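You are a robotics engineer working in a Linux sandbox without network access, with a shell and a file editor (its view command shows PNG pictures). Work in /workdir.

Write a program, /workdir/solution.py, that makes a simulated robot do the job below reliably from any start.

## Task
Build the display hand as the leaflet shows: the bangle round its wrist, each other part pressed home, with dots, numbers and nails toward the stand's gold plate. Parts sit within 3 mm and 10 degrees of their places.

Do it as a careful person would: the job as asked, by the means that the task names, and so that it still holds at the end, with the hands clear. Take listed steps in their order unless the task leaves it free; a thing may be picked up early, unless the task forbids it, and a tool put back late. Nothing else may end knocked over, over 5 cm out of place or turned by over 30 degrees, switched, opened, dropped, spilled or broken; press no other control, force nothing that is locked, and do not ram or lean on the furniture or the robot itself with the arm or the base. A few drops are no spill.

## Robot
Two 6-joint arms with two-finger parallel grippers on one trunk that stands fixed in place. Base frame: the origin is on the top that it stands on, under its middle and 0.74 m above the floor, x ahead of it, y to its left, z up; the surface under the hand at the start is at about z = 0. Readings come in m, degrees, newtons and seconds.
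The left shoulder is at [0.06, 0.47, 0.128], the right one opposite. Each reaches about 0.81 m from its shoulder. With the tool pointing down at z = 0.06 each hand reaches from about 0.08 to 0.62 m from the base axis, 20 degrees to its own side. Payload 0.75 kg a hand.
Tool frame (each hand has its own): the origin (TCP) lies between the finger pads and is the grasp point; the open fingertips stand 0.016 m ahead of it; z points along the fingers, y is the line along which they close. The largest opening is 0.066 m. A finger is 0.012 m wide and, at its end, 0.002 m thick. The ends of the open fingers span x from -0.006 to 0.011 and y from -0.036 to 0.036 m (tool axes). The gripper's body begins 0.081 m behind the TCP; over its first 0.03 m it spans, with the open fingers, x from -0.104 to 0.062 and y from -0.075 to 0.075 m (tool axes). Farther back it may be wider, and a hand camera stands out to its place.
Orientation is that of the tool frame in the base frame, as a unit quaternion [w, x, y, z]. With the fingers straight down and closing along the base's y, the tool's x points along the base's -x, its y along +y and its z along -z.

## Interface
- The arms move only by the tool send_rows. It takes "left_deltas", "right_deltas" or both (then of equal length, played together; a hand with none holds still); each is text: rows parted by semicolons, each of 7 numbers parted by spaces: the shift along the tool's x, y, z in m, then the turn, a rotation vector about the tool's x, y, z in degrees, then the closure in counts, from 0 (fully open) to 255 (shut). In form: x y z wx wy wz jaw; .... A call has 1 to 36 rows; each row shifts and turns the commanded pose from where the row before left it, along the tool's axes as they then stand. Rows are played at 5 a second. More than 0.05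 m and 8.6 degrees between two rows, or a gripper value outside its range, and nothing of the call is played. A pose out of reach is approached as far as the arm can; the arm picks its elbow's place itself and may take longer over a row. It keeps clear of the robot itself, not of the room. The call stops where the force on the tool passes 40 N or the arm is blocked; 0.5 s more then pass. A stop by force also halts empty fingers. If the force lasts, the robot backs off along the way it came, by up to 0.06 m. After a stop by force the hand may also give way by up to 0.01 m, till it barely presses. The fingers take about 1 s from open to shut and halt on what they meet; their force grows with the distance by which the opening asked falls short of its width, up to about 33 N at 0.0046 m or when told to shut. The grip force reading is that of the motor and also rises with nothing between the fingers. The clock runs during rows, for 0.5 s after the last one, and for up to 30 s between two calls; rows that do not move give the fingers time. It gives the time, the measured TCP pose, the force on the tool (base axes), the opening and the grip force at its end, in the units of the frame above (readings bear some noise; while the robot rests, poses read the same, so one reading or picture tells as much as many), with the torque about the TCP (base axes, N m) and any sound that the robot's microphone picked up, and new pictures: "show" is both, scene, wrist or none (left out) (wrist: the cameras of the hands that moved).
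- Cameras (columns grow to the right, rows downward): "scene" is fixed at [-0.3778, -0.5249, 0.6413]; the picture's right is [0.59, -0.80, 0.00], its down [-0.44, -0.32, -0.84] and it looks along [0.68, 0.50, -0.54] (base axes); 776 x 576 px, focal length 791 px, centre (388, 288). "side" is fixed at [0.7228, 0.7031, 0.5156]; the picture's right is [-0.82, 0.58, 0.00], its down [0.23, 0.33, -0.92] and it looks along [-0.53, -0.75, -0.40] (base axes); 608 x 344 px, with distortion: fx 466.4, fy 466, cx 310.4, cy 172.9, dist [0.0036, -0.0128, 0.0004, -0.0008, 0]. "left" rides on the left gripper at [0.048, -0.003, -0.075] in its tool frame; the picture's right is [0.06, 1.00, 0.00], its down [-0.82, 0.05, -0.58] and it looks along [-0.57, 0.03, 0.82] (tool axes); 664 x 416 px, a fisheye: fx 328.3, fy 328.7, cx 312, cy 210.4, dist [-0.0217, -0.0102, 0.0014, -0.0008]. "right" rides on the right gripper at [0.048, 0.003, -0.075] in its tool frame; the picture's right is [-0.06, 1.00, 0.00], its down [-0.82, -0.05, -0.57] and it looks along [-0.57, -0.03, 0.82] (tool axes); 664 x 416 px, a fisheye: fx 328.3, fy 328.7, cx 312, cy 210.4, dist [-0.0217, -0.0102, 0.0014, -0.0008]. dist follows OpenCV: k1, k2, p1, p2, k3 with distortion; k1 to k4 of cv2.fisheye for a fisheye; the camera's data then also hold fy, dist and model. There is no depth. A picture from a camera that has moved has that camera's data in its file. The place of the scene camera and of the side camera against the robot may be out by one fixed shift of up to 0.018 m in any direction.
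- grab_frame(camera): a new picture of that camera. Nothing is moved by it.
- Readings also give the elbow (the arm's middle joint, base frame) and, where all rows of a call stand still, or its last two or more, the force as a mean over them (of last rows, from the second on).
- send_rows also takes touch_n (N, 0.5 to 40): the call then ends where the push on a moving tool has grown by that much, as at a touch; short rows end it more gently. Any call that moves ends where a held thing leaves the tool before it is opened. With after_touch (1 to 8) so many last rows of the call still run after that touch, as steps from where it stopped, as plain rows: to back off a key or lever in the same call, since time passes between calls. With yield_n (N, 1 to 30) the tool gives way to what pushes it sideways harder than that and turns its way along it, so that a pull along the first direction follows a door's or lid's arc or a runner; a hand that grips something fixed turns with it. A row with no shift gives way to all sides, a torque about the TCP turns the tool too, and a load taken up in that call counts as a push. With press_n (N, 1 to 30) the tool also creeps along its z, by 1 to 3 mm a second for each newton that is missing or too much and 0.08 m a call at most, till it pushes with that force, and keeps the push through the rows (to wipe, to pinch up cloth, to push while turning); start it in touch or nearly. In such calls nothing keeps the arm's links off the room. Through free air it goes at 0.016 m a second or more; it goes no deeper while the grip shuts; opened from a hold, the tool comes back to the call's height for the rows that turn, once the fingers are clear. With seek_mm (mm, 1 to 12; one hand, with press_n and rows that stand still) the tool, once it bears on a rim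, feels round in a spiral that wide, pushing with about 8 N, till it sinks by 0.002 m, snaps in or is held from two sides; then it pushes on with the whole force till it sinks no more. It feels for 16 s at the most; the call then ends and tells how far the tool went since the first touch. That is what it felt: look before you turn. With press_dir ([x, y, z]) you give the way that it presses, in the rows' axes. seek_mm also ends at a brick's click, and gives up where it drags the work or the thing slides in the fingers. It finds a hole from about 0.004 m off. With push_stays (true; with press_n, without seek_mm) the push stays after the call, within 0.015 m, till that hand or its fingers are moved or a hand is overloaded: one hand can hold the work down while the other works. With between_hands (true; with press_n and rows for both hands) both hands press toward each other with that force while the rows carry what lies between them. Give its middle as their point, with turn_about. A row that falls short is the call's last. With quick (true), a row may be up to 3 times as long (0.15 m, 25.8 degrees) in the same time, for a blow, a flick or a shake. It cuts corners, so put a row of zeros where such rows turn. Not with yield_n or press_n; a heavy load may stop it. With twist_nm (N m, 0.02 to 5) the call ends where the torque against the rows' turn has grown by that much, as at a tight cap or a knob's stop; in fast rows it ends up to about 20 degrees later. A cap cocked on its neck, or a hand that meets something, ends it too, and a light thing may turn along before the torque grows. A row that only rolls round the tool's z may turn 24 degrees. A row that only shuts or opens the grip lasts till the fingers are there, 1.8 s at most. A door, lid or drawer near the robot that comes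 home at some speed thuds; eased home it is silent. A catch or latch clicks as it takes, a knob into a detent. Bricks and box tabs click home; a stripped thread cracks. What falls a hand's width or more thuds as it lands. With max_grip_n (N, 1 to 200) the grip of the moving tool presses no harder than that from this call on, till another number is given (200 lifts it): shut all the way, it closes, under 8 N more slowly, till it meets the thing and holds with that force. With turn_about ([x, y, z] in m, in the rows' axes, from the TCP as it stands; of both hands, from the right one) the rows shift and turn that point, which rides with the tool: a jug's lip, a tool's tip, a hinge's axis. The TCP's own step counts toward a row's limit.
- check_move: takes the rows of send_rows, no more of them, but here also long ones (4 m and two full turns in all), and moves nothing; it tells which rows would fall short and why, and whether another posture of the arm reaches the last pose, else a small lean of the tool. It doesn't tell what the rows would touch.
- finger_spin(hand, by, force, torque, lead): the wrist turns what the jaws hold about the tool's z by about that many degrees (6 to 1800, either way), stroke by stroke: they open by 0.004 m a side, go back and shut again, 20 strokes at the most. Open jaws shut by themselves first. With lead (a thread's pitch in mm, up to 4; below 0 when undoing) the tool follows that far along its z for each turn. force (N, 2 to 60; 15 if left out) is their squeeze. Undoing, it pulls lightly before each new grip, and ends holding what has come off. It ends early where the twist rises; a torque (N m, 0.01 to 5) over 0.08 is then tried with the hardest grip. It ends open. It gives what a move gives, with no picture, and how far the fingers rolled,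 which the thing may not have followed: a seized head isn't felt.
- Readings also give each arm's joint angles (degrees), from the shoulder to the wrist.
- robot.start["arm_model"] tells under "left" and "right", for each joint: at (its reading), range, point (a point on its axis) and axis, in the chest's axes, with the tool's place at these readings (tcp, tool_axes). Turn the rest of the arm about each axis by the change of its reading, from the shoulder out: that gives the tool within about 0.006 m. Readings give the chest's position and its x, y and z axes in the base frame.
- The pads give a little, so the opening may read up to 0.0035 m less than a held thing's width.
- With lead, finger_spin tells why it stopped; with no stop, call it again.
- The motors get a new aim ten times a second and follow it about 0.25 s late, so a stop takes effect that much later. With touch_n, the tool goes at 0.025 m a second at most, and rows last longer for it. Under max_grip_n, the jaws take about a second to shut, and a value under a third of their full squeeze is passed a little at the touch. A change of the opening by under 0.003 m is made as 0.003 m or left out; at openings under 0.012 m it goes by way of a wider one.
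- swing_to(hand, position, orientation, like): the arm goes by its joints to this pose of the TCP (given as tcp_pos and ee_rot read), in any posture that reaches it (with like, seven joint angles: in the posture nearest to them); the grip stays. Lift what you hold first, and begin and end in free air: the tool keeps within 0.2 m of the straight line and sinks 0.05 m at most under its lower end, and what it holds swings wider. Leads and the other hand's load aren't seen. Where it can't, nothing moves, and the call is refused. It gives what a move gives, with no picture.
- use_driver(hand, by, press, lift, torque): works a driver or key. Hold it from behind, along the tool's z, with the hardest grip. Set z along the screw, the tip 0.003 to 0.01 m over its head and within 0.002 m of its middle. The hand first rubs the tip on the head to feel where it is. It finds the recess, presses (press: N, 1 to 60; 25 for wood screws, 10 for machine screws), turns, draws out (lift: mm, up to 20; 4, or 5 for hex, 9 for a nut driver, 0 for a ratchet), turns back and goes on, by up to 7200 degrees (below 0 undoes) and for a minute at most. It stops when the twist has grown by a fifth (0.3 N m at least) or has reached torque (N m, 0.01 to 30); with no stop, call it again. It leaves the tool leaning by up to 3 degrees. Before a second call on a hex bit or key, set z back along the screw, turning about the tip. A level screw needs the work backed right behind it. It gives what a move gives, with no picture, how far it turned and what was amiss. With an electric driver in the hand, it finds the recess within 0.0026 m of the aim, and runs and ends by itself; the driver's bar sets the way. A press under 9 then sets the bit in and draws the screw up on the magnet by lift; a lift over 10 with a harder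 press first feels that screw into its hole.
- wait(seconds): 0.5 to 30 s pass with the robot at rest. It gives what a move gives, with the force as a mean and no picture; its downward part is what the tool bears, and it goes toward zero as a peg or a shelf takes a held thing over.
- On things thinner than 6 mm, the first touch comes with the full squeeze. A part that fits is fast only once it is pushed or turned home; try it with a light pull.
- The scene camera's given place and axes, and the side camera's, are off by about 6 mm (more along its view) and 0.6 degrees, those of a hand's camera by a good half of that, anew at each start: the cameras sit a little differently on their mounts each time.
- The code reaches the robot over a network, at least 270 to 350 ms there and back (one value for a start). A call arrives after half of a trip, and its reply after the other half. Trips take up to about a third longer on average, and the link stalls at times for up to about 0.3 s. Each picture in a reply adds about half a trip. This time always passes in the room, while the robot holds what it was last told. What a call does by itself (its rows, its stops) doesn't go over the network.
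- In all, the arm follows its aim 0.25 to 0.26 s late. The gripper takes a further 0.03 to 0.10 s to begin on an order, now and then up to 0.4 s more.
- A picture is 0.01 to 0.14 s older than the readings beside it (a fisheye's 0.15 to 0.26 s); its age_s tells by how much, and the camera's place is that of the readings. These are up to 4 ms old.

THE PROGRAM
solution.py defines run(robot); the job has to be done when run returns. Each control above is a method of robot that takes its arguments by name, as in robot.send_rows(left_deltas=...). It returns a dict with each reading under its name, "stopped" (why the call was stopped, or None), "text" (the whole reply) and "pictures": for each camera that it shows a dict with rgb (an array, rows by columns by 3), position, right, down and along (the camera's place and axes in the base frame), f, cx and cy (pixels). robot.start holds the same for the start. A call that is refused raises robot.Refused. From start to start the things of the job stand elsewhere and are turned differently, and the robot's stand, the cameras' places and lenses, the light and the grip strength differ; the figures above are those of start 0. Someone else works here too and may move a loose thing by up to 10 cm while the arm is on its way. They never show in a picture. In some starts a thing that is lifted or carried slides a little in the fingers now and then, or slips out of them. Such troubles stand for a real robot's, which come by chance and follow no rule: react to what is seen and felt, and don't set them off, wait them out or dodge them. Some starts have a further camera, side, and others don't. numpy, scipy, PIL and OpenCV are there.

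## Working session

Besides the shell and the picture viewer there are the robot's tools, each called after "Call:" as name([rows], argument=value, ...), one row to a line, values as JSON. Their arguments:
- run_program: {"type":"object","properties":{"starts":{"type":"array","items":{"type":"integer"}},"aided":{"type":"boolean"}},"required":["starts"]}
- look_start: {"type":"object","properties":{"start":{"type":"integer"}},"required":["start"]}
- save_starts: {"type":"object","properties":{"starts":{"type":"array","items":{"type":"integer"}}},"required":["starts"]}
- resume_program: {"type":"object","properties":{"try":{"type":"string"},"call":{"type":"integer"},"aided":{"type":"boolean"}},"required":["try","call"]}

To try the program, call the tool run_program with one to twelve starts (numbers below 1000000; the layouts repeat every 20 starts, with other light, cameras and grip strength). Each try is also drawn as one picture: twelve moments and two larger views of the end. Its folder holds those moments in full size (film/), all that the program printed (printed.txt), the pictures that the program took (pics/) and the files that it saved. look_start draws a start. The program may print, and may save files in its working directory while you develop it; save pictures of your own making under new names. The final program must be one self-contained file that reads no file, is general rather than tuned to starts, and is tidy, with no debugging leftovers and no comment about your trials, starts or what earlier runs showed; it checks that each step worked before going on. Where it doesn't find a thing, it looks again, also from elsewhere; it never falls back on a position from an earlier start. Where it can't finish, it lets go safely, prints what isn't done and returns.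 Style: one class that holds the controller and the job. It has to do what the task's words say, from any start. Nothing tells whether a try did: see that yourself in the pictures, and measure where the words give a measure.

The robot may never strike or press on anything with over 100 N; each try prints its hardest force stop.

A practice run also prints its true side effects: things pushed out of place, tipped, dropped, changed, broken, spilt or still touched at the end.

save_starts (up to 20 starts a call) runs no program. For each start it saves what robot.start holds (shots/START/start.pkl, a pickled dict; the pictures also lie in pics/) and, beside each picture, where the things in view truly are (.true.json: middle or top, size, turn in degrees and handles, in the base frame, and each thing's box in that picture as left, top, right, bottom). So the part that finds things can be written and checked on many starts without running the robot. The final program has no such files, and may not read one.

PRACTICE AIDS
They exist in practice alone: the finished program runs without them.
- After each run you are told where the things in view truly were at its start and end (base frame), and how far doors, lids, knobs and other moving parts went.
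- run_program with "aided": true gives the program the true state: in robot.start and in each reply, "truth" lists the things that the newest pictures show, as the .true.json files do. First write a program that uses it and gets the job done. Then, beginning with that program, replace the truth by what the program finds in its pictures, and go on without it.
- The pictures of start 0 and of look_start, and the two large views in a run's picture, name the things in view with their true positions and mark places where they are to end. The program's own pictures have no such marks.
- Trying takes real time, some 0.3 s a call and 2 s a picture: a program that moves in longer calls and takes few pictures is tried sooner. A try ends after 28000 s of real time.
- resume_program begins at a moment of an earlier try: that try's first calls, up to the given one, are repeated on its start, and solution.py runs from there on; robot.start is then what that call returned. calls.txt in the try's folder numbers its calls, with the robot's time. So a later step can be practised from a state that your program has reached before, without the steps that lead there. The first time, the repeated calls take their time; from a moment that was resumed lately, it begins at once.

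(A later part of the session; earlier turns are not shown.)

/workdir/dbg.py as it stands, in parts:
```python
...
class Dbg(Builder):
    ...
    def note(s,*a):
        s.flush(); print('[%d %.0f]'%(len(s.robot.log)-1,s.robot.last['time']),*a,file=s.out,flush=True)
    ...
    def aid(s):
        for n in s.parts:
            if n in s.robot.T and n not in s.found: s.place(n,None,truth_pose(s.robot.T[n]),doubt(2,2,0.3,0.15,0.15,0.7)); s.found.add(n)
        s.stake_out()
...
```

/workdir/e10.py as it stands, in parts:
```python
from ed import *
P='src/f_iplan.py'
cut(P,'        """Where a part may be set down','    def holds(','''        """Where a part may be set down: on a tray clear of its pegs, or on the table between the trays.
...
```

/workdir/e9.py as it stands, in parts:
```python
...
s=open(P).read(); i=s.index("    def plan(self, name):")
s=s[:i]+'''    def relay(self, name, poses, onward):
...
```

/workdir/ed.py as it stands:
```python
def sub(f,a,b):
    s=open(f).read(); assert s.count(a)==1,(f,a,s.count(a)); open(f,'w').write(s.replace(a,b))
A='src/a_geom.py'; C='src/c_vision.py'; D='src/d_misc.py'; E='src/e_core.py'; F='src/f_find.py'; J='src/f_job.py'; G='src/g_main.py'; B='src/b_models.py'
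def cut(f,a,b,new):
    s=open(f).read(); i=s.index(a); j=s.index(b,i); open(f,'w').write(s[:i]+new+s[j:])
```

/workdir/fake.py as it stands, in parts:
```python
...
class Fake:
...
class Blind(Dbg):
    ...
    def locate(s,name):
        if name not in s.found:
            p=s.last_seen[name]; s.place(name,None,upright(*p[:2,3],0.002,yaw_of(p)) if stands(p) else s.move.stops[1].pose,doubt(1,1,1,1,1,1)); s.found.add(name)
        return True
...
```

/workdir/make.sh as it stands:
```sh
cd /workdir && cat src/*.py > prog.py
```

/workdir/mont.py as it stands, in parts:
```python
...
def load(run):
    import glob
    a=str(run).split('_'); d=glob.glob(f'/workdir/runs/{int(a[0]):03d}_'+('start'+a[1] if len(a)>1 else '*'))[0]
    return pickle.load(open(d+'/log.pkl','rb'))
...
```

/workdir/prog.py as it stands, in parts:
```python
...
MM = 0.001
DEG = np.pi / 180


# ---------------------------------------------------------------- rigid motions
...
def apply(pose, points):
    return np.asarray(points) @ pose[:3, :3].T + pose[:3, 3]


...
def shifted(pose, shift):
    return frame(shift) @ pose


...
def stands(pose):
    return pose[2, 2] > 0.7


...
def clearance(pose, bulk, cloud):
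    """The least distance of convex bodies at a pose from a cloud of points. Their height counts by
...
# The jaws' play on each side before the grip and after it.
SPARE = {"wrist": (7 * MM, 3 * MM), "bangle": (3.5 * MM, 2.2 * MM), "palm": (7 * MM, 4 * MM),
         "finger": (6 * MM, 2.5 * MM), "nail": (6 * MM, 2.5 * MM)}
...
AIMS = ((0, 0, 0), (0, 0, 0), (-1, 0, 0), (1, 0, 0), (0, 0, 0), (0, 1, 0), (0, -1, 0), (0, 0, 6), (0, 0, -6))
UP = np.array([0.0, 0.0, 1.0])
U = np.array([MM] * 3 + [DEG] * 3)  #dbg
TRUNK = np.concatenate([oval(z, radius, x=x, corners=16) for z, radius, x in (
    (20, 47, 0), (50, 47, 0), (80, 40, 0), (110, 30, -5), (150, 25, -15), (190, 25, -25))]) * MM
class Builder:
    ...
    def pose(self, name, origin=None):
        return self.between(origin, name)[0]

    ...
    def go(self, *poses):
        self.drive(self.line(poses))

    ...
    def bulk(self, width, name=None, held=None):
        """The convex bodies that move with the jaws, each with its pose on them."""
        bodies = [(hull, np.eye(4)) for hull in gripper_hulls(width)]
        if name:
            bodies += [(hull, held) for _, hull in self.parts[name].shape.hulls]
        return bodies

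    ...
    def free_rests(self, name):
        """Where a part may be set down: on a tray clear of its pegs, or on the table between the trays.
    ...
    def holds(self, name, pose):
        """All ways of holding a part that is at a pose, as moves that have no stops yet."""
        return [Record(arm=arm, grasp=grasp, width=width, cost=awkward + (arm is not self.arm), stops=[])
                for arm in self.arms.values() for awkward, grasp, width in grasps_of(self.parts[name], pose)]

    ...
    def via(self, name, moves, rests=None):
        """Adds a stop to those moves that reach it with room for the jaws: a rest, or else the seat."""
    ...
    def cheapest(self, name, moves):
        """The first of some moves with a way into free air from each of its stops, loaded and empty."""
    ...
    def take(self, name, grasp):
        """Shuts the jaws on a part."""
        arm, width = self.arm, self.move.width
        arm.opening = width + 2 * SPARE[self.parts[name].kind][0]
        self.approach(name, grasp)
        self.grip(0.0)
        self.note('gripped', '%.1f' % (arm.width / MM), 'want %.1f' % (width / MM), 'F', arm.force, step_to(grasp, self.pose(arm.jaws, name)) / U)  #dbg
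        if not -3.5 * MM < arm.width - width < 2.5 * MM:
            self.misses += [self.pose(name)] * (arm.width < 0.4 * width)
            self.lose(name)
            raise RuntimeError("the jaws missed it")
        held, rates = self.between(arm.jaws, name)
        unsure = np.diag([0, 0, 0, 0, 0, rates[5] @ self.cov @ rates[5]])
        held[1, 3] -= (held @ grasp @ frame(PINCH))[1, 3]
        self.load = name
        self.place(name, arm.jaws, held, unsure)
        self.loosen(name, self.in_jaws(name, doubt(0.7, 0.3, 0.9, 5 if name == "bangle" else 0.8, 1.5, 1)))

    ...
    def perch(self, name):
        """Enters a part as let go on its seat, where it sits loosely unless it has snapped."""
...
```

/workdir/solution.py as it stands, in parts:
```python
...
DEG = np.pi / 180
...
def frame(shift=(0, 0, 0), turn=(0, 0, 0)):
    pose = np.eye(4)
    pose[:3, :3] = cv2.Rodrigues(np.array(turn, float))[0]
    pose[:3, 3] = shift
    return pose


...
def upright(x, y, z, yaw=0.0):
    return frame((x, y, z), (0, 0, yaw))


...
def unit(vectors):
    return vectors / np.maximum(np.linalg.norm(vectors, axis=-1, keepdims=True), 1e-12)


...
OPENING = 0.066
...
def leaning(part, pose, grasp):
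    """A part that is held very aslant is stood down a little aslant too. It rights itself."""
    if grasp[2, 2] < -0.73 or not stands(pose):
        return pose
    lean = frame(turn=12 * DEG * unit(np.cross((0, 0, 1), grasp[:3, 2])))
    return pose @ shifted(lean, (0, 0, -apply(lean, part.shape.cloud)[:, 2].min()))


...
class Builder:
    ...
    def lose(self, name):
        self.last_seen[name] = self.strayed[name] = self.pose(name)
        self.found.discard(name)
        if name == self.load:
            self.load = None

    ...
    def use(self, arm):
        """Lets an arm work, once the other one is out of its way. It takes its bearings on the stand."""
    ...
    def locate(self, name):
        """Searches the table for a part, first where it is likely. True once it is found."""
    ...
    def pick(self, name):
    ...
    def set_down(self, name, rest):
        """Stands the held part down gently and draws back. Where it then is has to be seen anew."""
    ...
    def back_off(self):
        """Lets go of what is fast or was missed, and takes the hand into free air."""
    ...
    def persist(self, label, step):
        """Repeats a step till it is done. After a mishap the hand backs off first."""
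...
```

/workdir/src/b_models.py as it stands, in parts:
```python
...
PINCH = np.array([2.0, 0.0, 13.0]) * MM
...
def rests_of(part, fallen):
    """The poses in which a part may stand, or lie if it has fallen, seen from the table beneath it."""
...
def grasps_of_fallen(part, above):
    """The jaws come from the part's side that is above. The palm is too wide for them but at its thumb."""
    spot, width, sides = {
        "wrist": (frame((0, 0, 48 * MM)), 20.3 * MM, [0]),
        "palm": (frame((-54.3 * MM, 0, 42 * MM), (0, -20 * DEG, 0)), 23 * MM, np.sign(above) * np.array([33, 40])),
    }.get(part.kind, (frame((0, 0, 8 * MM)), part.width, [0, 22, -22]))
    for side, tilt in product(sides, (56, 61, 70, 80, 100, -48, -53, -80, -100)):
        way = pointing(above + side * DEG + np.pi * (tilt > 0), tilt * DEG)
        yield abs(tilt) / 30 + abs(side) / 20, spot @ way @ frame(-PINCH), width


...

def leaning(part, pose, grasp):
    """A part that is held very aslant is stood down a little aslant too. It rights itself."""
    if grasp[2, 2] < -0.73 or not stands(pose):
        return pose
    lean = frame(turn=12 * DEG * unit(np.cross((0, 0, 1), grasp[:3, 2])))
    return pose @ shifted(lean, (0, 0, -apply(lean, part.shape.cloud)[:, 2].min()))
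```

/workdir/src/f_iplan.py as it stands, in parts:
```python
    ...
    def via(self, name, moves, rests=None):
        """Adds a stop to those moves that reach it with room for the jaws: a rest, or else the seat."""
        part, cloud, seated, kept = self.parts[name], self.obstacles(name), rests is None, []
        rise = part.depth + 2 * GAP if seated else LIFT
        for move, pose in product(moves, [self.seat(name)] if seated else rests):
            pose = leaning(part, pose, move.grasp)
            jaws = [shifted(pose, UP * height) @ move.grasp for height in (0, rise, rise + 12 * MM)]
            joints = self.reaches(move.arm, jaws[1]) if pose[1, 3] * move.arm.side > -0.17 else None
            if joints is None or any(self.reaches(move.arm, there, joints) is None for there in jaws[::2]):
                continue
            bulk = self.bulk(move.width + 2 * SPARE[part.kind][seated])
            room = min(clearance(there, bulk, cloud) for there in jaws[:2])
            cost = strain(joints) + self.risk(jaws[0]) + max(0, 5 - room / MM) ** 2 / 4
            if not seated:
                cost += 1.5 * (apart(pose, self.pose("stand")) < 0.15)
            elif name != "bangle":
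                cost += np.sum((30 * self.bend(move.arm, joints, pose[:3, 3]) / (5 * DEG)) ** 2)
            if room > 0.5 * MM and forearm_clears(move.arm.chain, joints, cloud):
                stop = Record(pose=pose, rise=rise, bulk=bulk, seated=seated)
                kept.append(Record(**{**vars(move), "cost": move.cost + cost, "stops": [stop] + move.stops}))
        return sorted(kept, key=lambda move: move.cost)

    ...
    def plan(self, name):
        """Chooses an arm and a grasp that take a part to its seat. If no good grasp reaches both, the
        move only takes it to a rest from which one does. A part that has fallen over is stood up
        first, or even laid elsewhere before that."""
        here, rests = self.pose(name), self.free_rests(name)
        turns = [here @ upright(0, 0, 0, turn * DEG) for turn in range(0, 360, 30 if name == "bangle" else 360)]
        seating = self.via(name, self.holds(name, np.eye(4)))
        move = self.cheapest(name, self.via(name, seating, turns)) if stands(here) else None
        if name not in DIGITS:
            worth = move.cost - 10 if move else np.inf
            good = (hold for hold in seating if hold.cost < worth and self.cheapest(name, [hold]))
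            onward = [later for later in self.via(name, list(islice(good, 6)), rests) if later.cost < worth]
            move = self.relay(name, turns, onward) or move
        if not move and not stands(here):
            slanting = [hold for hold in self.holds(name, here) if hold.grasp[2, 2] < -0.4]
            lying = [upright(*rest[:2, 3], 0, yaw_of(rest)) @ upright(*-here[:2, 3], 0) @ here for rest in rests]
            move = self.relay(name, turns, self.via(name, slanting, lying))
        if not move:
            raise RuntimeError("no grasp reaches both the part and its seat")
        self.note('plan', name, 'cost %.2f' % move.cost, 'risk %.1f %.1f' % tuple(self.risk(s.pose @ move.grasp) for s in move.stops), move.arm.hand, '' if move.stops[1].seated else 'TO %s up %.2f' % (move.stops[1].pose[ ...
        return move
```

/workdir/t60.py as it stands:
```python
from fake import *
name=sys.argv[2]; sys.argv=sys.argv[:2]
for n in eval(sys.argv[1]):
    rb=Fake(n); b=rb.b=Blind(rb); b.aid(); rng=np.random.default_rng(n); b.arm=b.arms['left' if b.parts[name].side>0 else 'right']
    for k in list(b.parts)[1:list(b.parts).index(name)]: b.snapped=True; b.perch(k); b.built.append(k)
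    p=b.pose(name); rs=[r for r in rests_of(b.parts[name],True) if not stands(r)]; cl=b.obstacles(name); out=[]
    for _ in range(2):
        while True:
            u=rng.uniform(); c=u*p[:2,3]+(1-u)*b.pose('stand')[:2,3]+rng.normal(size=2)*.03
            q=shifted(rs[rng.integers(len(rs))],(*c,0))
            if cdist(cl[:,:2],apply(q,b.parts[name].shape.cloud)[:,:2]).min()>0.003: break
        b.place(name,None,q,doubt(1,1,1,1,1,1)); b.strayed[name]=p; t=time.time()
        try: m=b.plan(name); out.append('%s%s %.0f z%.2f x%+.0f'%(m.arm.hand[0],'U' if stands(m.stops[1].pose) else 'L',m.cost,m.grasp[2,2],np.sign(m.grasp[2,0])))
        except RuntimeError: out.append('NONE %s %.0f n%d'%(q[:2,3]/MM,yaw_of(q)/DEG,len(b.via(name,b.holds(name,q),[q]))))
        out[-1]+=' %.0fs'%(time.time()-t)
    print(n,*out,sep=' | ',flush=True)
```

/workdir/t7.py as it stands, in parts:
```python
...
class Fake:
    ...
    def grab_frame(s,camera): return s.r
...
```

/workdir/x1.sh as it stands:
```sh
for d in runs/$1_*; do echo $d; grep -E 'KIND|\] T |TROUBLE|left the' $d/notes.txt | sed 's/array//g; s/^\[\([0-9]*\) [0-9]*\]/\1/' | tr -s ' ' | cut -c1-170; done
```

```bash
cd /workdir && cat > t61.py <<'E'
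from fake import *
name='palm'; sys.argv=sys.argv[:2]
for n in eval(sys.argv[1]):
    rb=Fake(n); b=rb.b=Blind(rb); b.aid(); b.arm=b.arms['left']
    for k in list(b.parts)[1:list(b.parts).index(name)]: b.snapped=True; b.perch(k); b.built.append(k)
    p=b.pose(name); rs=[shifted(r,(.27,.2,0)) for r in rests_of(b.parts[name],True) if not stands(r) and r[2,1]>0][::2]; rests=b.free_rests(name); print(n,len(rests))
    for h in b.holds(name,rs[0]):
        if h.arm is b.arm:
            d=b.via(name,[h],rests); print('z',h.grasp[:3,2].round(2)*100,'x%+.0f'%np.sign(h.grasp[2,0]),''.join('#' if b.cheapest(name,b.via(name,[h],[r])) else '+' if b.via(name,[h],[r]) else '.' for r in rs),len(d),bool(b.cheapest(name,d)),'room %.0f %.0f'%tuple(clearance(leaning(b.parts[name],r,h.grasp)@h.grasp,b.bulk(.037),TRUNK)/MM for r in (rs[0],rests[0])))
E
python3 t61.py '[2]'
```

```text
2 16
z [ 62. -70. -37.] x-1 ............ 8 True room -7 13
z [ 61. -73. -29.] x-1 ............ 7 True room -2 9
z [ 60. -79. -15.] x-1 #########..# 4 True room 2 2
z [ 56. -83.   2.] x-1 #########..# 0 False room 2 -6
z [ 44. -83.  35.] x-1 ##########.. 0 False room 2 -26
z [ 61. -62. -49.] x+1 ............ 11 True room -4 11
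z [ 61. -67. -42.] x+1 ............ 11 True room -0 5
z [ 56. -83.   2.] x+1 .########... 0 False room 2 -25
z [ 44. -83.  35.] x+1 .##########. 0 False room 2 -48
z [ 69. -64. -34.] x-1 ............ 8 True room -10 12
z [ 69. -67. -26.] x-1 ............ 7 True room -5 8
z [ 68. -72. -11.] x-1 #.#######..# 4 True room 1 1
z [ 65. -75.   5.] x-1 #.#######..# 0 False room 1 -7
z [ 54. -75.  38.] x-1 ##########.. 0 False room 1 -28
z [ 68. -57. -47.] x+1 ............ 12 True room -7 10
z [ 69. -61. -39.] x+1 ............ 11 True room -3 4
z [ 65. -75.   5.] x+1 #########... 0 False room 1 -26
z [ 54. -75.  38.] x+1 ##########.. 0 False room 1 -50
```

```bash
cd /workdir && python3 - <<'E'
from ed import *
sub(B,'''    lean = frame(turn=12 * DEG * unit(np.cross((0, 0, 1), grasp[:3, 2])))''','''    lean = frame(turn=(22 if part.kind == "palm" else 12) * DEG * unit(np.cross((0, 0, 1), grasp[:3, 2])))''')
sub('src/f_iplan.py','''            slanting = [hold for hold in self.holds(name, here) if hold.grasp[2, 2] < -0.4]
''','''            slanting = [hold for hold in self.holds(name, here) if self.via(name, [hold], rests[:16])]
''')
E
cat > x2.py <<'E'
from dbg import *
class X(Dbg):
    name='palm'
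    def tr(s,tag):
        s.robot.grab_frame(camera=s.arm.hand); t=s.robot.T[s.name]; s.note('T',tag,[t.get(k) for k in('centre','yaw','tilt')],'w %.1f'%(s.arm.width/MM),'est tilt %.0f'%(np.arccos(s.pose(s.name)[2,2])/DEG))
    def grip(s,o):
        lying=not stands(s.pose(s.name)) or s.load and s.move.grasp[2,2]>-0.73 if s.name in s.nodes else False
        if lying and o!=OPENING: s.tr('before')
        Dbg.grip(s,o)
        if lying and o!=OPENING: s.tr('after %.0f'%(o/MM))
    def carry(s,goal):
        s.tr('lifted'); Dbg.carry(s,goal); s.tr('carried')
    def flat(s):
        s.pick('palm'); spot=(0.2,0.15,0.004)
        for a in s.rng.permutation(12)*30:
            rest=upright(*spot,a*DEG)@frame((0,0.05,0.012),(32*DEG,0,0))
            if s.via('palm',[Record(**{**vars(s.move),'stops':[]})],[rest]): break
        s.set_down('palm',rest); s.back_off(); s.locate('palm')
    def build(s):
        s.rng=np.random.default_rng(int(os.getcwd()[-3:])); s.use(s.arms['left']); s.locate('stand')
        s.persist('wrist',partial(s.advance,'wrist')); s.locate('palm')
        for k in range(4):
          try:
            s.locate('palm')
            if stands(s.pose('palm')): s.flat()
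            s.note('KIND'); s.pick('palm'); s.set_down('palm',s.move.stops[1].pose); s.back_off(); s.tr('left')
          except RuntimeError as e:
            s.note('TROUBLE',e)
            if s.load: s.lose('palm'); s.grip(0.05)
            s.back_off()
E
sh make.sh; printf "import sys; sys.path.insert(0,'/workdir')\nfrom x2 import *\ndef run(robot): dev_run(robot,X)\n" > solution.py; python3 t61.py '[2]' | head -5
```

```text
2 16
z [ 62. -70. -37.] x-1 ............ 9 True room -7 26
z [ 61. -73. -29.] x-1 ............ 8 True room -2 22
z [ 60. -79. -15.] x-1 #########..# 8 True room 2 14
z [ 56. -83.   2.] x-1 #########..# 4 True room 2 5
```

Call:
run_program(starts=[310,306], aided=true)

```text
start 310: the program ran to its end; ended at 607 s after 245 calls; force stops 0; side effects: none; picture: runs/022_start310/film.png
truly, at the start (base frame, m): hand stand middle [0.299, -0.009, 0.017], turned 26.0 degrees; jade bangle middle [0.233, 0.296, 0.01], turned -90.0 degrees; wrist piece middle [0.233, 0.196, 0.032], turned -90.0 degrees; palm piece middle [0.338, 0.248, 0.046], turned -90.0 degrees; thumb piece middle [0.323, -0.267, 0.031], turned -84.0 degrees; index finger piece middle [0.311, -0.157, 0.038], turned -84.0 degrees; middle finger piece middle [0.327, -0.304, 0.044], turned -84.0 degrees; ring finger piece middle [0.315, -0.193, 0.041], turned -84.0 degrees; little finger piece middle [0.319, -0.23, 0.033], turned -84.0 degrees; red nail tip middle [0.225, -0.203, 0.021], turned -84.0 degrees; pink nail tip middle [0.237, -0.314, 0.021], turned -84.0 degrees; gold nail tip middle [0.221, -0.167, 0.021], turned -84.0 degrees; purple nail tip middle [0.229, -0.24, 0.021], turned -84.0 degrees; teal nail tip middle [0.233, -0.277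, 0.021], turned -84.0 degrees; grey hand part tray middle [0.278, 0.248, 0.006], turned -90.0 degrees; white finger tray middle [0.269, -0.236, 0.009], turned -84.0 degrees
truly, at the end (base frame, m): hand stand middle [0.299, -0.009, 0.017], turned 26.0 degrees; jade bangle middle [0.233, 0.296, 0.01], turned -90.0 degrees; wrist piece middle [0.299, -0.008, 0.046], turned 26.0 degrees; palm piece middle [0.115, 0.16, 0.015], turned -133.0 degrees; thumb piece middle [0.323, -0.267, 0.031], turned -84.0 degrees; index finger piece middle [0.311, -0.157, 0.038], turned -84.0 degrees; middle finger piece middle [0.327, -0.304, 0.044], turned -84.0 degrees; ring finger piece middle [0.315, -0.193, 0.041], turned -84.0 degrees; little finger piece middle [0.319, -0.23, 0.033], turned -84.0 degrees; red nail tip middle [0.225, -0.203, 0.021], turned -84.0 degrees; pink nail tip middle [0.237, -0.314, 0.021], turned -84.0 degrees; gold nail tip middle [0.221, -0.167, 0.021], turned -84.0 degrees; purple nail tip middle [0.229, -0.24, 0.021], turned -84.0 degrees; teal nail tip middle [0.233, -0.277, 0.021], turned -84.0 degrees; grey hand part tray middle [0.278, 0.248, 0.006], turned -90.0 degrees; white finger tray middle [0.269, -0.236, 0.009], turned -84.0 degrees

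start 306: the program ran to its end; ended at 571 s after 201 calls; force stops 0; side effects: none; picture: runs/022_start306/film.png
truly, at the start (base frame, m): hand stand middle [0.272, -0.025, 0.017], turned -83.0 degrees; jade bangle middle [0.227, 0.298, 0.01], turned -99.0 degrees; wrist piece middle [0.212, 0.2, 0.032], turned -99.0 degrees; palm piece middle [0.324, 0.235, 0.046], turned -99.0 degrees; thumb piece middle [0.328, -0.279, 0.031], turned -79.0 degrees; index finger piece middle [0.306, -0.17, 0.038], turned -79.0 degrees; middle finger piece middle [0.335, -0.315, 0.044], turned -79.0 degrees; ring finger piece middle [0.313, -0.206, 0.041], turned -79.0 degrees; little finger piece middle [0.32, -0.243, 0.033], turned -79.0 degrees; red nail tip middle [0.224, -0.224, 0.021], turned -79.0 degrees; pink nail tip middle [0.246, -0.333, 0.021], turned -79.0 degrees; gold nail tip middle [0.217, -0.188, 0.021], turned -79.0 degrees; purple nail tip middle [0.232, -0.261, 0.021], turned -79.0 degrees; teal nail tip middle [0.239, -0.297, 0.021], turned -79.0 degrees; white finger tray middle [0.271, -0.253, 0.009], turned -79.0 degrees; display hand leaflet middle [0.551, -0.197, 0.133], turned -91.0 degrees
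truly, at the end (base frame, m): hand stand middle [0.272, -0.025, 0.017], turned -83.0 degrees; jade bangle middle [0.227, 0.299, 0.01], turned -99.0 degrees; wrist piece middle [0.273, -0.025, 0.046], turned -83.0 degrees; palm piece middle [0.164, 0.128, 0.022], turned 166.0 degrees; thumb piece middle [0.328, -0.279, 0.031], turned -79.0 degrees; index finger piece middle [0.306, -0.17, 0.038], turned -79.0 degrees; middle finger piece middle [0.335, -0.315, 0.044], turned -79.0 degrees; ring finger piece middle [0.313, -0.206, 0.041], turned -79.0 degrees; little finger piece middle [0.32, -0.243, 0.033], turned -79.0 degrees; red nail tip middle [0.224, -0.224, 0.021], turned -79.0 degrees; pink nail tip middle [0.246, -0.333, 0.021], turned -79.0 degrees; gold nail tip middle [0.217, -0.188, 0.021], turned -79.0 degrees; purple nail tip middle [0.232, -0.261, 0.021], turned -79.0 degrees; teal nail tip middle [0.239, -0.297, 0.021], turned -79.0 degrees; white finger tray middle [0.271, -0.253, 0.009], turned -79.0 degrees; display hand leaflet middle [0.551, -0.197, 0.133], turned -91.0 degrees
Traceback (most recent call last):
  File "/workdir/dbg.py", line 69, in dev_run
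    try: b.build()
         ~~~~~~~^^
  File "/workdir/x2.py", line 24, in build
    s.locate('palm')
    ~~~~~~~~^^^^^^^^
  File "/workdir/prog.py", line 1494, in locate
    self.survey(spot, self.fellows(name))
    ~~~~~~~~~~~^^^^^^^^^^^^^^^^^^^^^^^^^^
  File "/workdir/prog.py", line 1464, in survey
    self.inspect(*([name for name in group if self.parts[name].kind == kind]
    ~~~~~~~~~~~~^^^^^^^^^^^^^^^^^^^^^^^^^^^^^^^^^^^^^^^^^^^^^^^^^^^^^^^^^^^^
  File "/workdir/prog.py", line 1446, in inspect
    view = self.vantage(centre + UP * 20 * MM, 0.22, 42, azimuth + turn * DEG)
  File "/workdir/prog.py", line 1325, in vantage
    self.travel(jaws)
    ~~~~~~~~~~~^^^^^^
  File "/workdir/prog.py", line 1294, in travel
    self.anchor(arm.asked)
    ~~~~~~~~~~~^^^^^^^^^^^
  File "/workdir/prog.py", line 1006, in anchor
    reply = self.robot.swing_to(
  File "/workdir/dbg.py", line 28, in f
    try: r=getattr(s.robot,k)(**a)
           ~~~~~~~~~~~~~~~~~~^^^^^
Refused: it found no way there; nothing moved
```

```bash
cd /workdir && sed -i 's/KIND|/KIND|plan palm|/' x1.sh; sh x1.sh 022
```

```text
runs/022_start306
38 T lifted [[0.324, 0.235, 0.046], -99.0, 0] w 10.9 est tilt 0
42 T carried [[0.324, 0.235, 0.046], -99.0, 0] w 10.9 est tilt 0
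71 plan palm cost 0.91 risk 0.0 0.0 left at [ 0.6 0. 85.1] z [ 0.1 0. -1. ] y [0. 1. 0.] q [ 65.6 35.8 53.2 3.3 86.4 -15.5]
84 T lifted [[0.323, 0.236, 0.074], -99.0, 0] w 23.4 est tilt 1
88 T carried [[0.207, 0.12, 0.075], 179.0, 32] w 23.4 est tilt 32
113 KIND
113 plan palm cost 4.22 risk 0.0 0.0 left TO [120. -68.3 8.8] up 0.93 at [-62.3 9.3 46.8] z [ 0.6 -0.6 -0.5] y [-0.8 -0.5 -0.3] q [70.1 23.4 97.6 48. 52.4 69. ]
125 T before [[0.199, 0.132, 0.024], 173.0, 80] w 37.0 est tilt 83
127 T after 0 [[0.187, 0.128, 0.023], 170.0, 82] w 0.0 est tilt 83
127 TROUBLE the jaws missed it
128 T before [[0.187, 0.128, 0.023], 170.0, 82] w 0.0 est tilt 83
130 T after 8 [[0.183, 0.128, 0.023], 170.0, 83] w 8.0 est tilt 83
139 KIND
139 plan palm cost 4.65 risk 0.0 0.0 left TO [120. -68.6 8.8] up 0.93 at [-62.4 9.2 46.7] z [ 0.6 -0.6 -0.5] y [-0.8 -0.5 -0.3] q [70.1 23.2 97.9 48.3 52. 69.4]
149 T before [[0.18, 0.128, 0.023], 171.0, 83] w 37.4 est tilt 85
151 T after 0 [[0.169, 0.127, 0.023], 167.0, 83] w 0.0 est tilt 85
151 TROUBLE the jaws missed it
152 T before [[0.169, 0.127, 0.023], 167.0, 83] w 0.0 est tilt 85
154 T after 8 [[0.165, 0.127, 0.022], 167.0, 83] w 8.0 est tilt 85
163 KIND
163 plan palm cost 7.07 risk 0.0 0.0 left TO [120. -68.6 8.6] up 0.93 at [-62.4 8.7 47.6] z [ 0.6 -0.7 -0.3] y [0.8 0.5 0.3] q [ 66.2 25.6 100.5 64.8 57.3 -127.8]
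166 TROUBLE the palm is not where it was
runs/022_start310
39 T lifted [[0.338, 0.248, 0.046], -90.0, 0] w 10.9 est tilt 0
43 T carried [[0.338, 0.248, 0.046], -90.0, 0] w 10.9 est tilt 0
68 plan palm cost 2.32 risk 0.0 0.0 left at [ 2. 0. 85.] z [ 0. 0. -1.] y [0. 1. 0.] q [63.7 41. 44.1 -3.1 96.5 87. ]
81 T lifted [[0.338, 0.248, 0.073], -90.0, 0] w 23.4 est tilt 0
85 T carried [[0.177, 0.173, 0.072], 31.0, 32] w 23.4 est tilt 32
104 KIND
104 plan palm cost 4.91 risk 0.0 0.0 left TO [150. 75.1 29.1] up -0.05 at [-61. 11.1 39.9] z [ 0.6 -0.8 0. ] y [-0.8 -0.5 -0.3] q [ 54.8 30.6 90.5 21.5 85. -71.3]
117 T before [[0.23, 0.159, 0.026], 84.0, 93] w 37.0 est tilt 93
119 T after 0 [[0.229, 0.157, 0.027], 83.0, 93] w 23.0 est tilt 93
122 T lifted [[0.228, 0.158, 0.049], 86.0, 92] w 22.6 est tilt 92
126 T carried [[0.17, 0.12, 0.049], 174.0, 92] w 22.6 est tilt 93
140 T before [[0.167, 0.118, 0.022], 174.0, 85] w 22.1 est tilt 94
142 T after 37 [[0.164, 0.119, 0.022], 173.0, 87] w 37.1 est tilt 93
146 T left [[0.163, 0.119, 0.023], 172.0, 90] w 37.1 est tilt 94
153 KIND
153 plan palm cost 3.94 risk 0.0 0.0 left TO [150. 75.2 9.2] up 0.93 at [-64.4 7.5 46. ] z [ 0.7 -0.5 -0.4] y [-0.6 -0.7 -0.2] q [ 88.3 47.3 55.8 -29. 112.3 -54.8]
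165 T before [[0.162, 0.12, 0.023], 173.0, 90] w 37.0 est tilt 90
167 T after 0 [[0.162, 0.12, 0.023], 173.0, 90] w 23.1 est tilt 90
170 T lifted [[0.163, 0.119, 0.052], 174.0, 89] w 22.8 est tilt 89
170 TROUBLE no free way
171 T before [[0.163, 0.119, 0.052], 174.0, 89] w 22.8 est tilt 89
173 T after 50 [[0.168, 0.12, 0.023], 180.0, 89] w 49.8 est tilt 89
188 KIND
188 plan palm cost 3.84 risk 0.0 0.0 left TO [120. 75.2 9.2] up 0.93 at [-64.3 7.5 46. ] z [ 0.7 -0.5 -0.4] y [-0.6 -0.7 -0.2] q [ 65.4 38.9 71.4 16.7 107.9 13. ]
198 T before [[0.168, 0.12, 0.023], 180.0, 89] w 36.8 est tilt 91
200 T after 0 [[0.167, 0.12, 0.023], 180.0, 89] w 22.7 est tilt 91
203 T lifted [[0.167, 0.119, 0.054], -179.0, 89] w 22.3 est tilt 89
207 T carried [[0.126, 0.084, 0.062], -168.0, 42] w 21.7 est tilt 22
217 T left [[0.107, 0.155, 0.015], -138.0, 97] w 36.6 est tilt 23
224 KIND
224 plan palm cost 12.40 risk 0.0 0.0 left TO [120. 74.8 8.5] up 0.93 at [-62.4 9.7 45.8] z [ 0.6 -0.8 -0.1] y [0.8 0.5 0.3] q [ 109.7 9.9 134.5 -100.5 48.1 119.2]
235 T before [[0.107, 0.155, 0.015], -138.0, 95] w 36.7 est tilt 97
237 T after 0 [[0.108, 0.154, 0.015], -137.0, 96] w 22.8 est tilt 97
240 T lifted [[0.108, 0.152, 0.049], -136.0, 96] w 22.7 est tilt 96
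240 TROUBLE no free way
241 T before [[0.108, 0.152, 0.049], -136.0, 96] w 22.7 est tilt 96
243 T after 50 [[0.115, 0.16, 0.015], -133.0, 97] w 49.7 est tilt 96
```

```bash
cd /workdir && sed -n '/^\[203 /,/^\[217 /p' runs/022_start310/notes.txt | cut -c1-140 | tr -s ' '; cat om.py; ls runs/022_start310/o2[01]*; python3 - <<'E'
import pickle,cv2,numpy as np
L=pickle.load(open('/workdir/runs/022_start310/log.pkl','rb')); M=pickle.load(open('/workdir/runs/022_start306/log.pkl','rb'))
ims=[l[i][2]['pictures']['left']['rgb'][:330,130:530,::-1] for l,i in((L,200),(L,207),(M,125))]
cv2.imwrite('/workdir/v/m.png',np.hstack(ims))
E
```

```text
[203 497] T lifted [[0.167, 0.119, 0.054], -179.0, 89] w 22.3 est tilt 89
[203 497] way [array([0., 0., 8.])]
[207 507] T carried [[0.126, 0.084, 0.062], -168.0, 42] w 21.7 est tilt 22
[208 510] miss palm [-3.6 -0.4 -3.7] [-0.1 0.1 -0.2]
[209 513] miss palm [-1.2 -0.4 -0.5] [-0.1 -0.2 -0.1]
[212 518] down [-5.8 3.2 12.7 0.4 -0.7 0.6] F [ 5. -4.6 8.7]
[217 525] T left [[0.107, 0.155, 0.015], -138.0, 97] w 36.6 est tilt 23
import sys,glob; from mont import *
# om.py 14_200:207,209 14_219:213 [box=..] [raw]
box=[170,0,470,260]; ims=[]; raw='raw' in sys.argv
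for s in sys.argv[1:]:
    if s.startswith('box='): box=[int(v) for v in s[4:].split(',')]
for s in sys.argv[1:]:
    if ':' not in s: continue
    a,ns=s.split(':'); a=a.split('_'); d=f'runs/{int(a[0]):03d}_start{a[1]}'
    for n in ns.split(','):
        im=cv2.imread(f'{d}/o{int(n):03d}.jpg')[2*box[1]:2*box[3],2*box[0]:2*box[2]]
        k=420/im.shape[1]; ims.append(lab(cv2.resize(im,None,fx=k,fy=k,interpolation=cv2.INTER_CUBIC),n))
grid(ims,3 if len(ims)>4 else len(ims),'v/m.png')
runs/022_start310/o202.jpg
```

View /workdir/v/m.png

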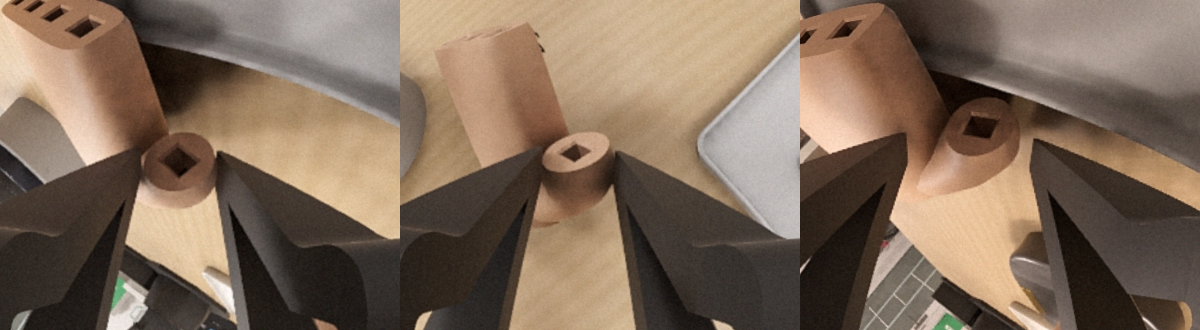

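```bash
cd /workdir && python3 - <<'E'
from ed import *
s=open(B).read(); i=s.index('def leaning(')
open(B,'w').write(s[:i]+'''def leaning(part, pose, grasp):
    """A part that is held very aslant is stood down aslant too. All but the palm right themselves."""
    if grasp[2, 2] < -0.73 or not stands(pose):
        return pose
    axis = unit(np.cross(UP, grasp[:3, 2]))
    lean = frame(turn=(60 * DEG * np.sign(axis[0]), 0, 0) if part.kind == "palm" else 12 * DEG * axis)
    return pose @ shifted(lean, -UP * apply(lean, part.shape.cloud)[:, 2].min())


def tipping(part, pose, grasp):
    """Poses of the jaws that raise a leaning palm over the edge of its foot. Toward the end it hinges
    between them, so that they keep off the table."""
    if part.kind != "palm" or not np.isclose(pose[2, 2], 0.5):
        return []
    side = np.sign(pose[2, 1])
    edge = np.array([0, -19 * MM * side, 0])
    hinge = np.sign(grasp[2, 0]) * (np.arcsin(-grasp[2, 2]) - 45 * DEG)
    return [pose @ frame(edge, (-60 * DEG * side * share, 0, 0)) @ frame(-edge) @ grasp
            @ frame(PINCH, (0, hinge * share ** 2, 0)) @ frame(-PINCH) for share in np.linspace(0.2, 1, 5)]


''')
sub(E,'UP = np.array([0.0, 0.0, 1.0])\n','')
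sub(A,'DEG = np.pi / 180\n','DEG = np.pi / 180\nUP = np.array([0.0, 0.0, 1.0])\n')
sub(B,'''spot @ way @ frame(-PINCH), width''','''spot @ way @ frame(UP * 1.5 * MM - PINCH), width''')
P='src/f_iplan.py'
sub(P,'''            jaws = [shifted(pose, UP * height) @ move.grasp for height in (0, rise, rise + 12 * MM)]
''','''            jaws = [shifted(pose, UP * height) @ move.grasp for height in (0, rise, rise + 12 * MM)]
            jaws += tipping(part, pose, move.grasp)
''')
sub(P,'''is None for there in jaws[::2]):''','''is None for there in jaws):''')
sub(P,'''for there in jaws[:2])''','''for there in jaws[:2] + jaws[3:])''')
sub(J,'''        self.lose(name)
        self.grip(self.move.width + 2''','''        for pose in tipping(self.parts[name], rest, self.move.grasp):
            self.go(pose)
        self.lose(name)
        self.grip(self.move.width + 2''')
sub(E,'"palm": (7 * MM, 4 * MM)','"palm": (5.5 * MM, 4 * MM)')
sub('fake.py',"if stands(p) else s.move.stops[1].pose","if p[2,2]>.4 else s.move.stops[1].pose")
sub('t60.py',"stands(m.stops[1].pose)","m.stops[1].pose[2,2]>.4")
E
sh make.sh; (timeout 500 python3 t60.py 'range(0,8)' palm > v/f1.txt 2>&1 & timeout 500 python3 t60.py 'range(8,16)' palm > v/f2.txt 2>&1; wait); cat v/f1.txt v/f2.txt
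```

```text
0 | lU 10 z0.02 x-1 3s | lU 8 z-0.15 x-1 3s
1 | lU 11 z0.02 x-1 5s | rL 15 z0.35 x-1 28s
2 | lL 10 z0.35 x-1 20s | lU 11 z0.02 x-1 4s
3 | lU 12 z0.02 x-1 4s | lU 12 z0.02 x-1 4s
4 | NONE [378.5 345.7] -15 n0 36s | lU 11 z0.02 x-1 6s
5 | lU 8 z0.02 x-1 5s | lU 9 z0.02 x-1 5s
6 | lU 12 z0.02 x-1 6s | lU 10 z-0.15 x-1 6s
7 | lL 10 z0.35 x-1 24s | lL 12 z0.35 x+1 23s
8 | lL 10 z0.35 x-1 24s | rU 9 z0.02 x-1 9s
9 | lU 8 z0.02 x-1 9s | lL 10 z0.35 x-1 33s
10 | lU 9 z0.02 x-1 7s | lU 15 z0.02 x-1 7s
11 | lL 11 z0.35 x+1 28s | lL 22 z0.02 x+1 33s
12 | NONE [347.7 180.1] 75 n0 33s | lU 14 z0.02 x-1 6s
13 | lU 8 z-0.15 x-1 3s | lU 9 z0.02 x-1 3s
14 | lU 11 z0.02 x-1 3s | lU 8 z0.02 x-1 3s
15 | lU 18 z0.02 x-1 8s | lU 8 z0.02 x-1 7s
```

```bash
cd /workdir && cat > x3.py <<'E'
from dbg import *
class X(Dbg):
    drops=['wrist','bangle','palm']; upto=4; armed=False
    def bring(s,name):
        s.armed=name in s.drops and name not in s.done; Dbg.bring(s,name)
    def send(s,commands,**o):
        if s.armed and s.load:
            s.armed=False; s.done.append(s.load); u=s.rng.uniform(.15,.95); k=max(1,int(u*len(commands))); s.note('DROP',s.load,'%.2f'%u)
            Dbg.send(s,commands[:k]); s.arm.opening=s.arm.width+8*MM; Dbg.send(s,commands[k:k+2]); s.grip(0.0)
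        return Dbg.send(s,commands,**o)
    def build(s):
        s.rng=np.random.default_rng(int(os.getcwd().split('start')[-1])); s.done=[]
        for name in list(s.parts)[1:s.upto]:
            if not s.persist(name,partial(s.advance,name)): s.note('FAILED',name); break
        s.persist('clearing away',s.clear_away)
prog.print=lambda *a:None
E
printf "import sys; sys.path.insert(0,'/workdir')\nfrom x3 import *\ndef run(robot): dev_run(robot,X)\n" > solution.py
cat > x3.sh <<'E'
for d in runs/$1_*; do echo $d; grep -E 'DROP|FAILED|TROUBLE|\] plan [a-z]' $d/notes.txt | sed 's/^\[\([0-9]*\) [0-9]*\]/\1/; s/ at \[.*//; s/risk [^ ]* [^ ]* //; s/TROUBLE/!/; s/plan //; s/cost //' | tr -s ' ' | cut -c1-70 | tr '\n' ';'; echo; done
E
```

```text
(no output)
```

Call:
run_program(starts=[300,303,305,308])

```text
start 300: the program ran to its end; ended at 2385 s after 764 calls; force stops 0; side effects: none; picture: runs/023_start300/film.png
truly, at the start (base frame, m): hand stand middle [0.167, -0.047, 0.017], turned -178.0 degrees; jade bangle middle [0.18, 0.288, 0.01], turned -90.0 degrees; wrist piece middle [0.18, 0.188, 0.032], turned -90.0 degrees; palm piece middle [0.285, 0.24, 0.046], turned -90.0 degrees; thumb piece middle [0.27, -0.28, 0.031], turned -84.0 degrees; index finger piece middle [0.259, -0.169, 0.038], turned -84.0 degrees; middle finger piece middle [0.273, -0.316, 0.044], turned -84.0 degrees; ring finger piece middle [0.262, -0.206, 0.041], turned -84.0 degrees; little finger piece middle [0.266, -0.243, 0.033], turned -84.0 degrees; red nail tip middle [0.172, -0.215, 0.021], turned -84.0 degrees; pink nail tip middle [0.183, -0.325, 0.021], turned -84.0 degrees; gold nail tip middle [0.169, -0.178, 0.021], turned -84.0 degrees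; purple nail tip middle [0.176, -0.252, 0.021], turned -84.0 degrees; teal nail tip middle [0.179, -0.288, 0.021], turned -84.0 degrees; pink staff t-shirt middle [0.384, 0.496, 0.049], its own corners (two of the hem, then the upper outer ends) [[0.508, 0.501, 0.013], [0.372, 0.499, 0.005], [0.485, 0.571, 0.005], [0.458, 0.434, 0.005]], the middle of its top edge [0.247, 0.526, 0.006], 12% lying open; shirt basket middle [0.375, 0.5, 0.035], turned -90.0 degrees
truly, at the end (base frame, m): hand stand middle [0.167, -0.047, 0.017], turned -178.0 degrees; jade bangle middle [0.195, 0.315, 0.01], turned -95.0 degrees; wrist piece middle [0.186, 0.187, 0.04], turned 120.0 degrees; palm piece middle [0.295, 0.257, 0.046], turned -96.0 degrees; thumb piece middle [0.27, -0.28, 0.031], turned -84.0 degrees; index finger piece middle [0.259, -0.169, 0.038], turned -84.0 degrees; middle finger piece middle [0.273, -0.316, 0.044], turned -84.0 degrees; ring finger piece middle [0.262, -0.206, 0.041], turned -84.0 degrees; little finger piece middle [0.266, -0.243, 0.033], turned -84.0 degrees; red nail tip middle [0.172, -0.215, 0.021], turned -84.0 degrees; pink nail tip middle [0.183, -0.325, 0.021], turned -84.0 degrees; gold nail tip middle [0.169, -0.178, 0.021], turned -84.0 degrees; purple nail tip middle [0.176, -0.252, 0.021], turned -84.0 degrees; teal nail tip middle [0.179, -0.288, 0.021], turned -84.0 degrees; grey hand part tray middle [0.235, 0.264, 0.006], turned -96.0 degrees; white finger tray middle [0.216, -0.248, 0.009], turned -84.0 degrees

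start 303: the program ran to its end; ended at 649 s after 291 calls; force stops 0; side effects: none; picture: runs/023_start303/film.png
truly, at the start (base frame, m): hand stand middle [0.206, -0.018, 0.017], turned 3.0 degrees; jade bangle middle [0.213, 0.292, 0.01], turned -86.0 degrees; wrist piece middle [0.22, 0.193, 0.032], turned -86.0 degrees; palm piece middle [0.321, 0.251, 0.046], turned -86.0 degrees; thumb piece middle [0.324, -0.287, 0.031], turned -91.0 degrees; index finger piece middle [0.325, -0.176, 0.038], turned -91.0 degrees; middle finger piece middle [0.324, -0.324, 0.044], turned -91.0 degrees; ring finger piece middle [0.325, -0.213, 0.041], turned -91.0 degrees; little finger piece middle [0.324, -0.25, 0.033], turned -91.0 degrees; red nail tip middle [0.234, -0.213, 0.021], turned -91.0 degrees; pink nail tip middle [0.233, -0.324, 0.021], turned -91.0 degrees; gold nail tip middle [0.234, -0.176, 0.021], turned -91.0 degrees; purple nail tip middle [0.234, -0.25, 0.021], turned -91.0 degrees; teal nail tip middle [0.233, -0.287, 0.021], turned -91.0 degrees; white finger tray middle [0.274, -0.25, 0.009], turned -91.0 degrees; grey hand part tray middle [0.261, 0.248, 0.006], turned -86.0 degrees
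truly, at the end (base frame, m): hand stand middle [0.206, -0.018, 0.017], turned 3.0 degrees; jade bangle middle [0.207, -0.017, 0.024], turned -166.0 degrees; wrist piece middle [0.206, -0.017, 0.046], turned 3.0 degrees; palm piece middle [0.194, -0.018, 0.1], turned 3.0 degrees; thumb piece middle [0.324, -0.287, 0.031], turned -91.0 degrees; index finger piece middle [0.325, -0.176, 0.038], turned -91.0 degrees; middle finger piece middle [0.324, -0.324, 0.044], turned -91.0 degrees; ring finger piece middle [0.325, -0.213, 0.041], turned -91.0 degrees; little finger piece middle [0.324, -0.25, 0.033], turned -91.0 degrees; red nail tip middle [0.234, -0.213, 0.021], turned -91.0 degrees; pink nail tip middle [0.233, -0.324, 0.021], turned -91.0 degrees; gold nail tip middle [0.234, -0.176, 0.021], turned -91.0 degrees; purple nail tip middle [0.234, -0.25, 0.021], turned -91.0 degrees; teal nail tip middle [0.233, -0.287, 0.021], turned -91.0 degrees; white finger tray middle [0.274, -0.25, 0.009], turned -91.0 degrees; grey hand part tray middle [0.261, 0.248, 0.006], turned -86.0 degrees

start 305: the program ran to its end; ended at 774 s after 248 calls; force stops 0; side effects: none; picture: runs/023_start305/film.png
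truly, at the start (base frame, m): hand stand middle [0.255, -0.001, 0.017], turned 79.0 degrees; jade bangle middle [0.265, 0.304, 0.01], turned -86.0 degrees; wrist piece middle [0.272, 0.205, 0.032], turned -86.0 degrees; palm piece middle [0.373, 0.264, 0.046], turned -86.0 degrees; thumb piece middle [0.357, -0.291, 0.031], turned -95.0 degrees; index finger piece middle [0.366, -0.18, 0.038], turned -95.0 degrees; middle finger piece middle [0.354, -0.328, 0.044], turned -95.0 degrees; ring finger piece middle [0.363, -0.217, 0.041], turned -95.0 degrees; little finger piece middle [0.36, -0.254, 0.033], turned -95.0 degrees; red nail tip middle [0.272, -0.21, 0.021], turned -95.0 degrees; pink nail tip middle [0.263, -0.32, 0.021], turned -95.0 degrees; gold nail tip middle [0.275, -0.173, 0.021], turned -95.0 degrees; purple nail tip middle [0.269, -0.247, 0.021], turned -95.0 degrees; teal nail tip middle [0.266, -0.284, 0.021], turned -95.0 degrees; white finger tray middle [0.31, -0.25, 0.009], turned -95.0 degrees; grey hand part tray middle [0.313, 0.26, 0.006], turned -86.0 degrees
truly, at the end (base frame, m): hand stand middle [0.255, -0.001, 0.017], turned 79.0 degrees; jade bangle middle [0.256, -0.001, 0.024], turned 66.0 degrees; wrist piece middle [0.254, -0.001, 0.046], turned 79.0 degrees; palm piece middle [0.438, -0.011, 0.015], turned -128.0 degrees; thumb piece middle [0.357, -0.291, 0.031], turned -95.0 degrees; index finger piece middle [0.366, -0.18, 0.038], turned -95.0 degrees; middle finger piece middle [0.354, -0.328, 0.044], turned -95.0 degrees; ring finger piece middle [0.363, -0.217, 0.041], turned -95.0 degrees; little finger piece middle [0.36, -0.254, 0.033], turned -95.0 degrees; red nail tip middle [0.272, -0.21, 0.021],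 turned -95.0 degrees; pink nail tip middle [0.263, -0.32, 0.021], turned -95.0 degrees; gold nail tip middle [0.275, -0.173, 0.021], turned -95.0 degrees; purple nail tip middle [0.269, -0.247, 0.021], turned -95.0 degrees; teal nail tip middle [0.266, -0.284, 0.021], turned -95.0 degrees; grey hand part tray middle [0.313, 0.26, 0.006], turned -86.0 degrees; white finger tray middle [0.31, -0.25, 0.009], turned -95.0 degrees

start 308: the program ran to its end; ended at 2259 s after 618 calls; force stops 0; side effects: none; picture: runs/023_start308/film.png
truly, at the start (base frame, m): hand stand middle [0.189, -0.05, 0.017], turned -24.0 degrees; jade bangle middle [0.225, 0.244, 0.01], turned -89.0 degrees; wrist piece middle [0.227, 0.144, 0.032], turned -89.0 degrees; palm piece middle [0.331, 0.198, 0.046], turned -89.0 degrees; thumb piece middle [0.311, -0.337, 0.031], turned -85.0 degrees; index finger piece middle [0.301, -0.227, 0.038], turned -85.0 degrees; middle finger piece middle [0.315, -0.374, 0.044], turned -85.0 degrees; ring finger piece middle [0.304, -0.264, 0.041], turned -85.0 degrees; little finger piece middle [0.308, -0.301, 0.033], turned -85.0 degrees; red nail tip middle [0.214, -0.272, 0.021], turned -85.0 degrees; pink nail tip middle [0.225, -0.383, 0.021], turned -85.0 degrees; gold nail tip middle [0.21, -0.236, 0.021], turned -85.0 degrees; purple nail tip middle [0.217, -0.309, 0.021], turned -85.0 degrees; teal nail tip middle [0.221, -0.346, 0.021], turned -85.0 degrees; pink staff t-shirt middle [0.434, 0.446, 0.049], its own corners (two of the hem, then the upper outer ends) [[0.558, 0.451, 0.013], [0.422, 0.449, 0.005], [0.535, 0.521, 0.005], [0.508, 0.384, 0.005]], the middle of its top edge [0.297, 0.477, 0.006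], 12% lying open; shirt basket middle [0.425, 0.45, 0.035], turned -90.0 degrees
truly, at the end (base frame, m): hand stand middle [0.189, -0.05, 0.017], turned -24.0 degrees; jade bangle middle [0.188, -0.05, 0.024], turned 75.0 degrees; wrist piece middle [0.19, -0.049, 0.046], turned -24.0 degrees; palm piece middle [0.339, 0.382, 0.067], turned 112.0 degrees; thumb piece middle [0.311, -0.337, 0.031], turned -85.0 degrees; index finger piece middle [0.301, -0.227, 0.038], turned -85.0 degrees; middle finger piece middle [0.315, -0.374, 0.044], turned -85.0 degrees; ring finger piece middle [0.304, -0.264, 0.041], turned -85.0 degrees; little finger piece middle [0.308, -0.301, 0.033], turned -85.0 degrees; red nail tip middle [0.214, -0.272, 0.021], turned -85.0 degrees; pink nail tip middle [0.225, -0.383, 0.021], turned -85.0 degrees; gold nail tip middle [0.21, -0.236, 0.021], turned -85.0 degrees; purple nail tip middle [0.217, -0.309, 0.021], turned -85.0 degrees; teal nail tip middle [0.221, -0.346, 0.021], turned -85.0 degrees; white finger tray middle [0.258, -0.305, 0.009], turned -85.0 degrees; grey hand part tray middle [0.276, 0.207, 0.006], turned -90.0 degrees
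```

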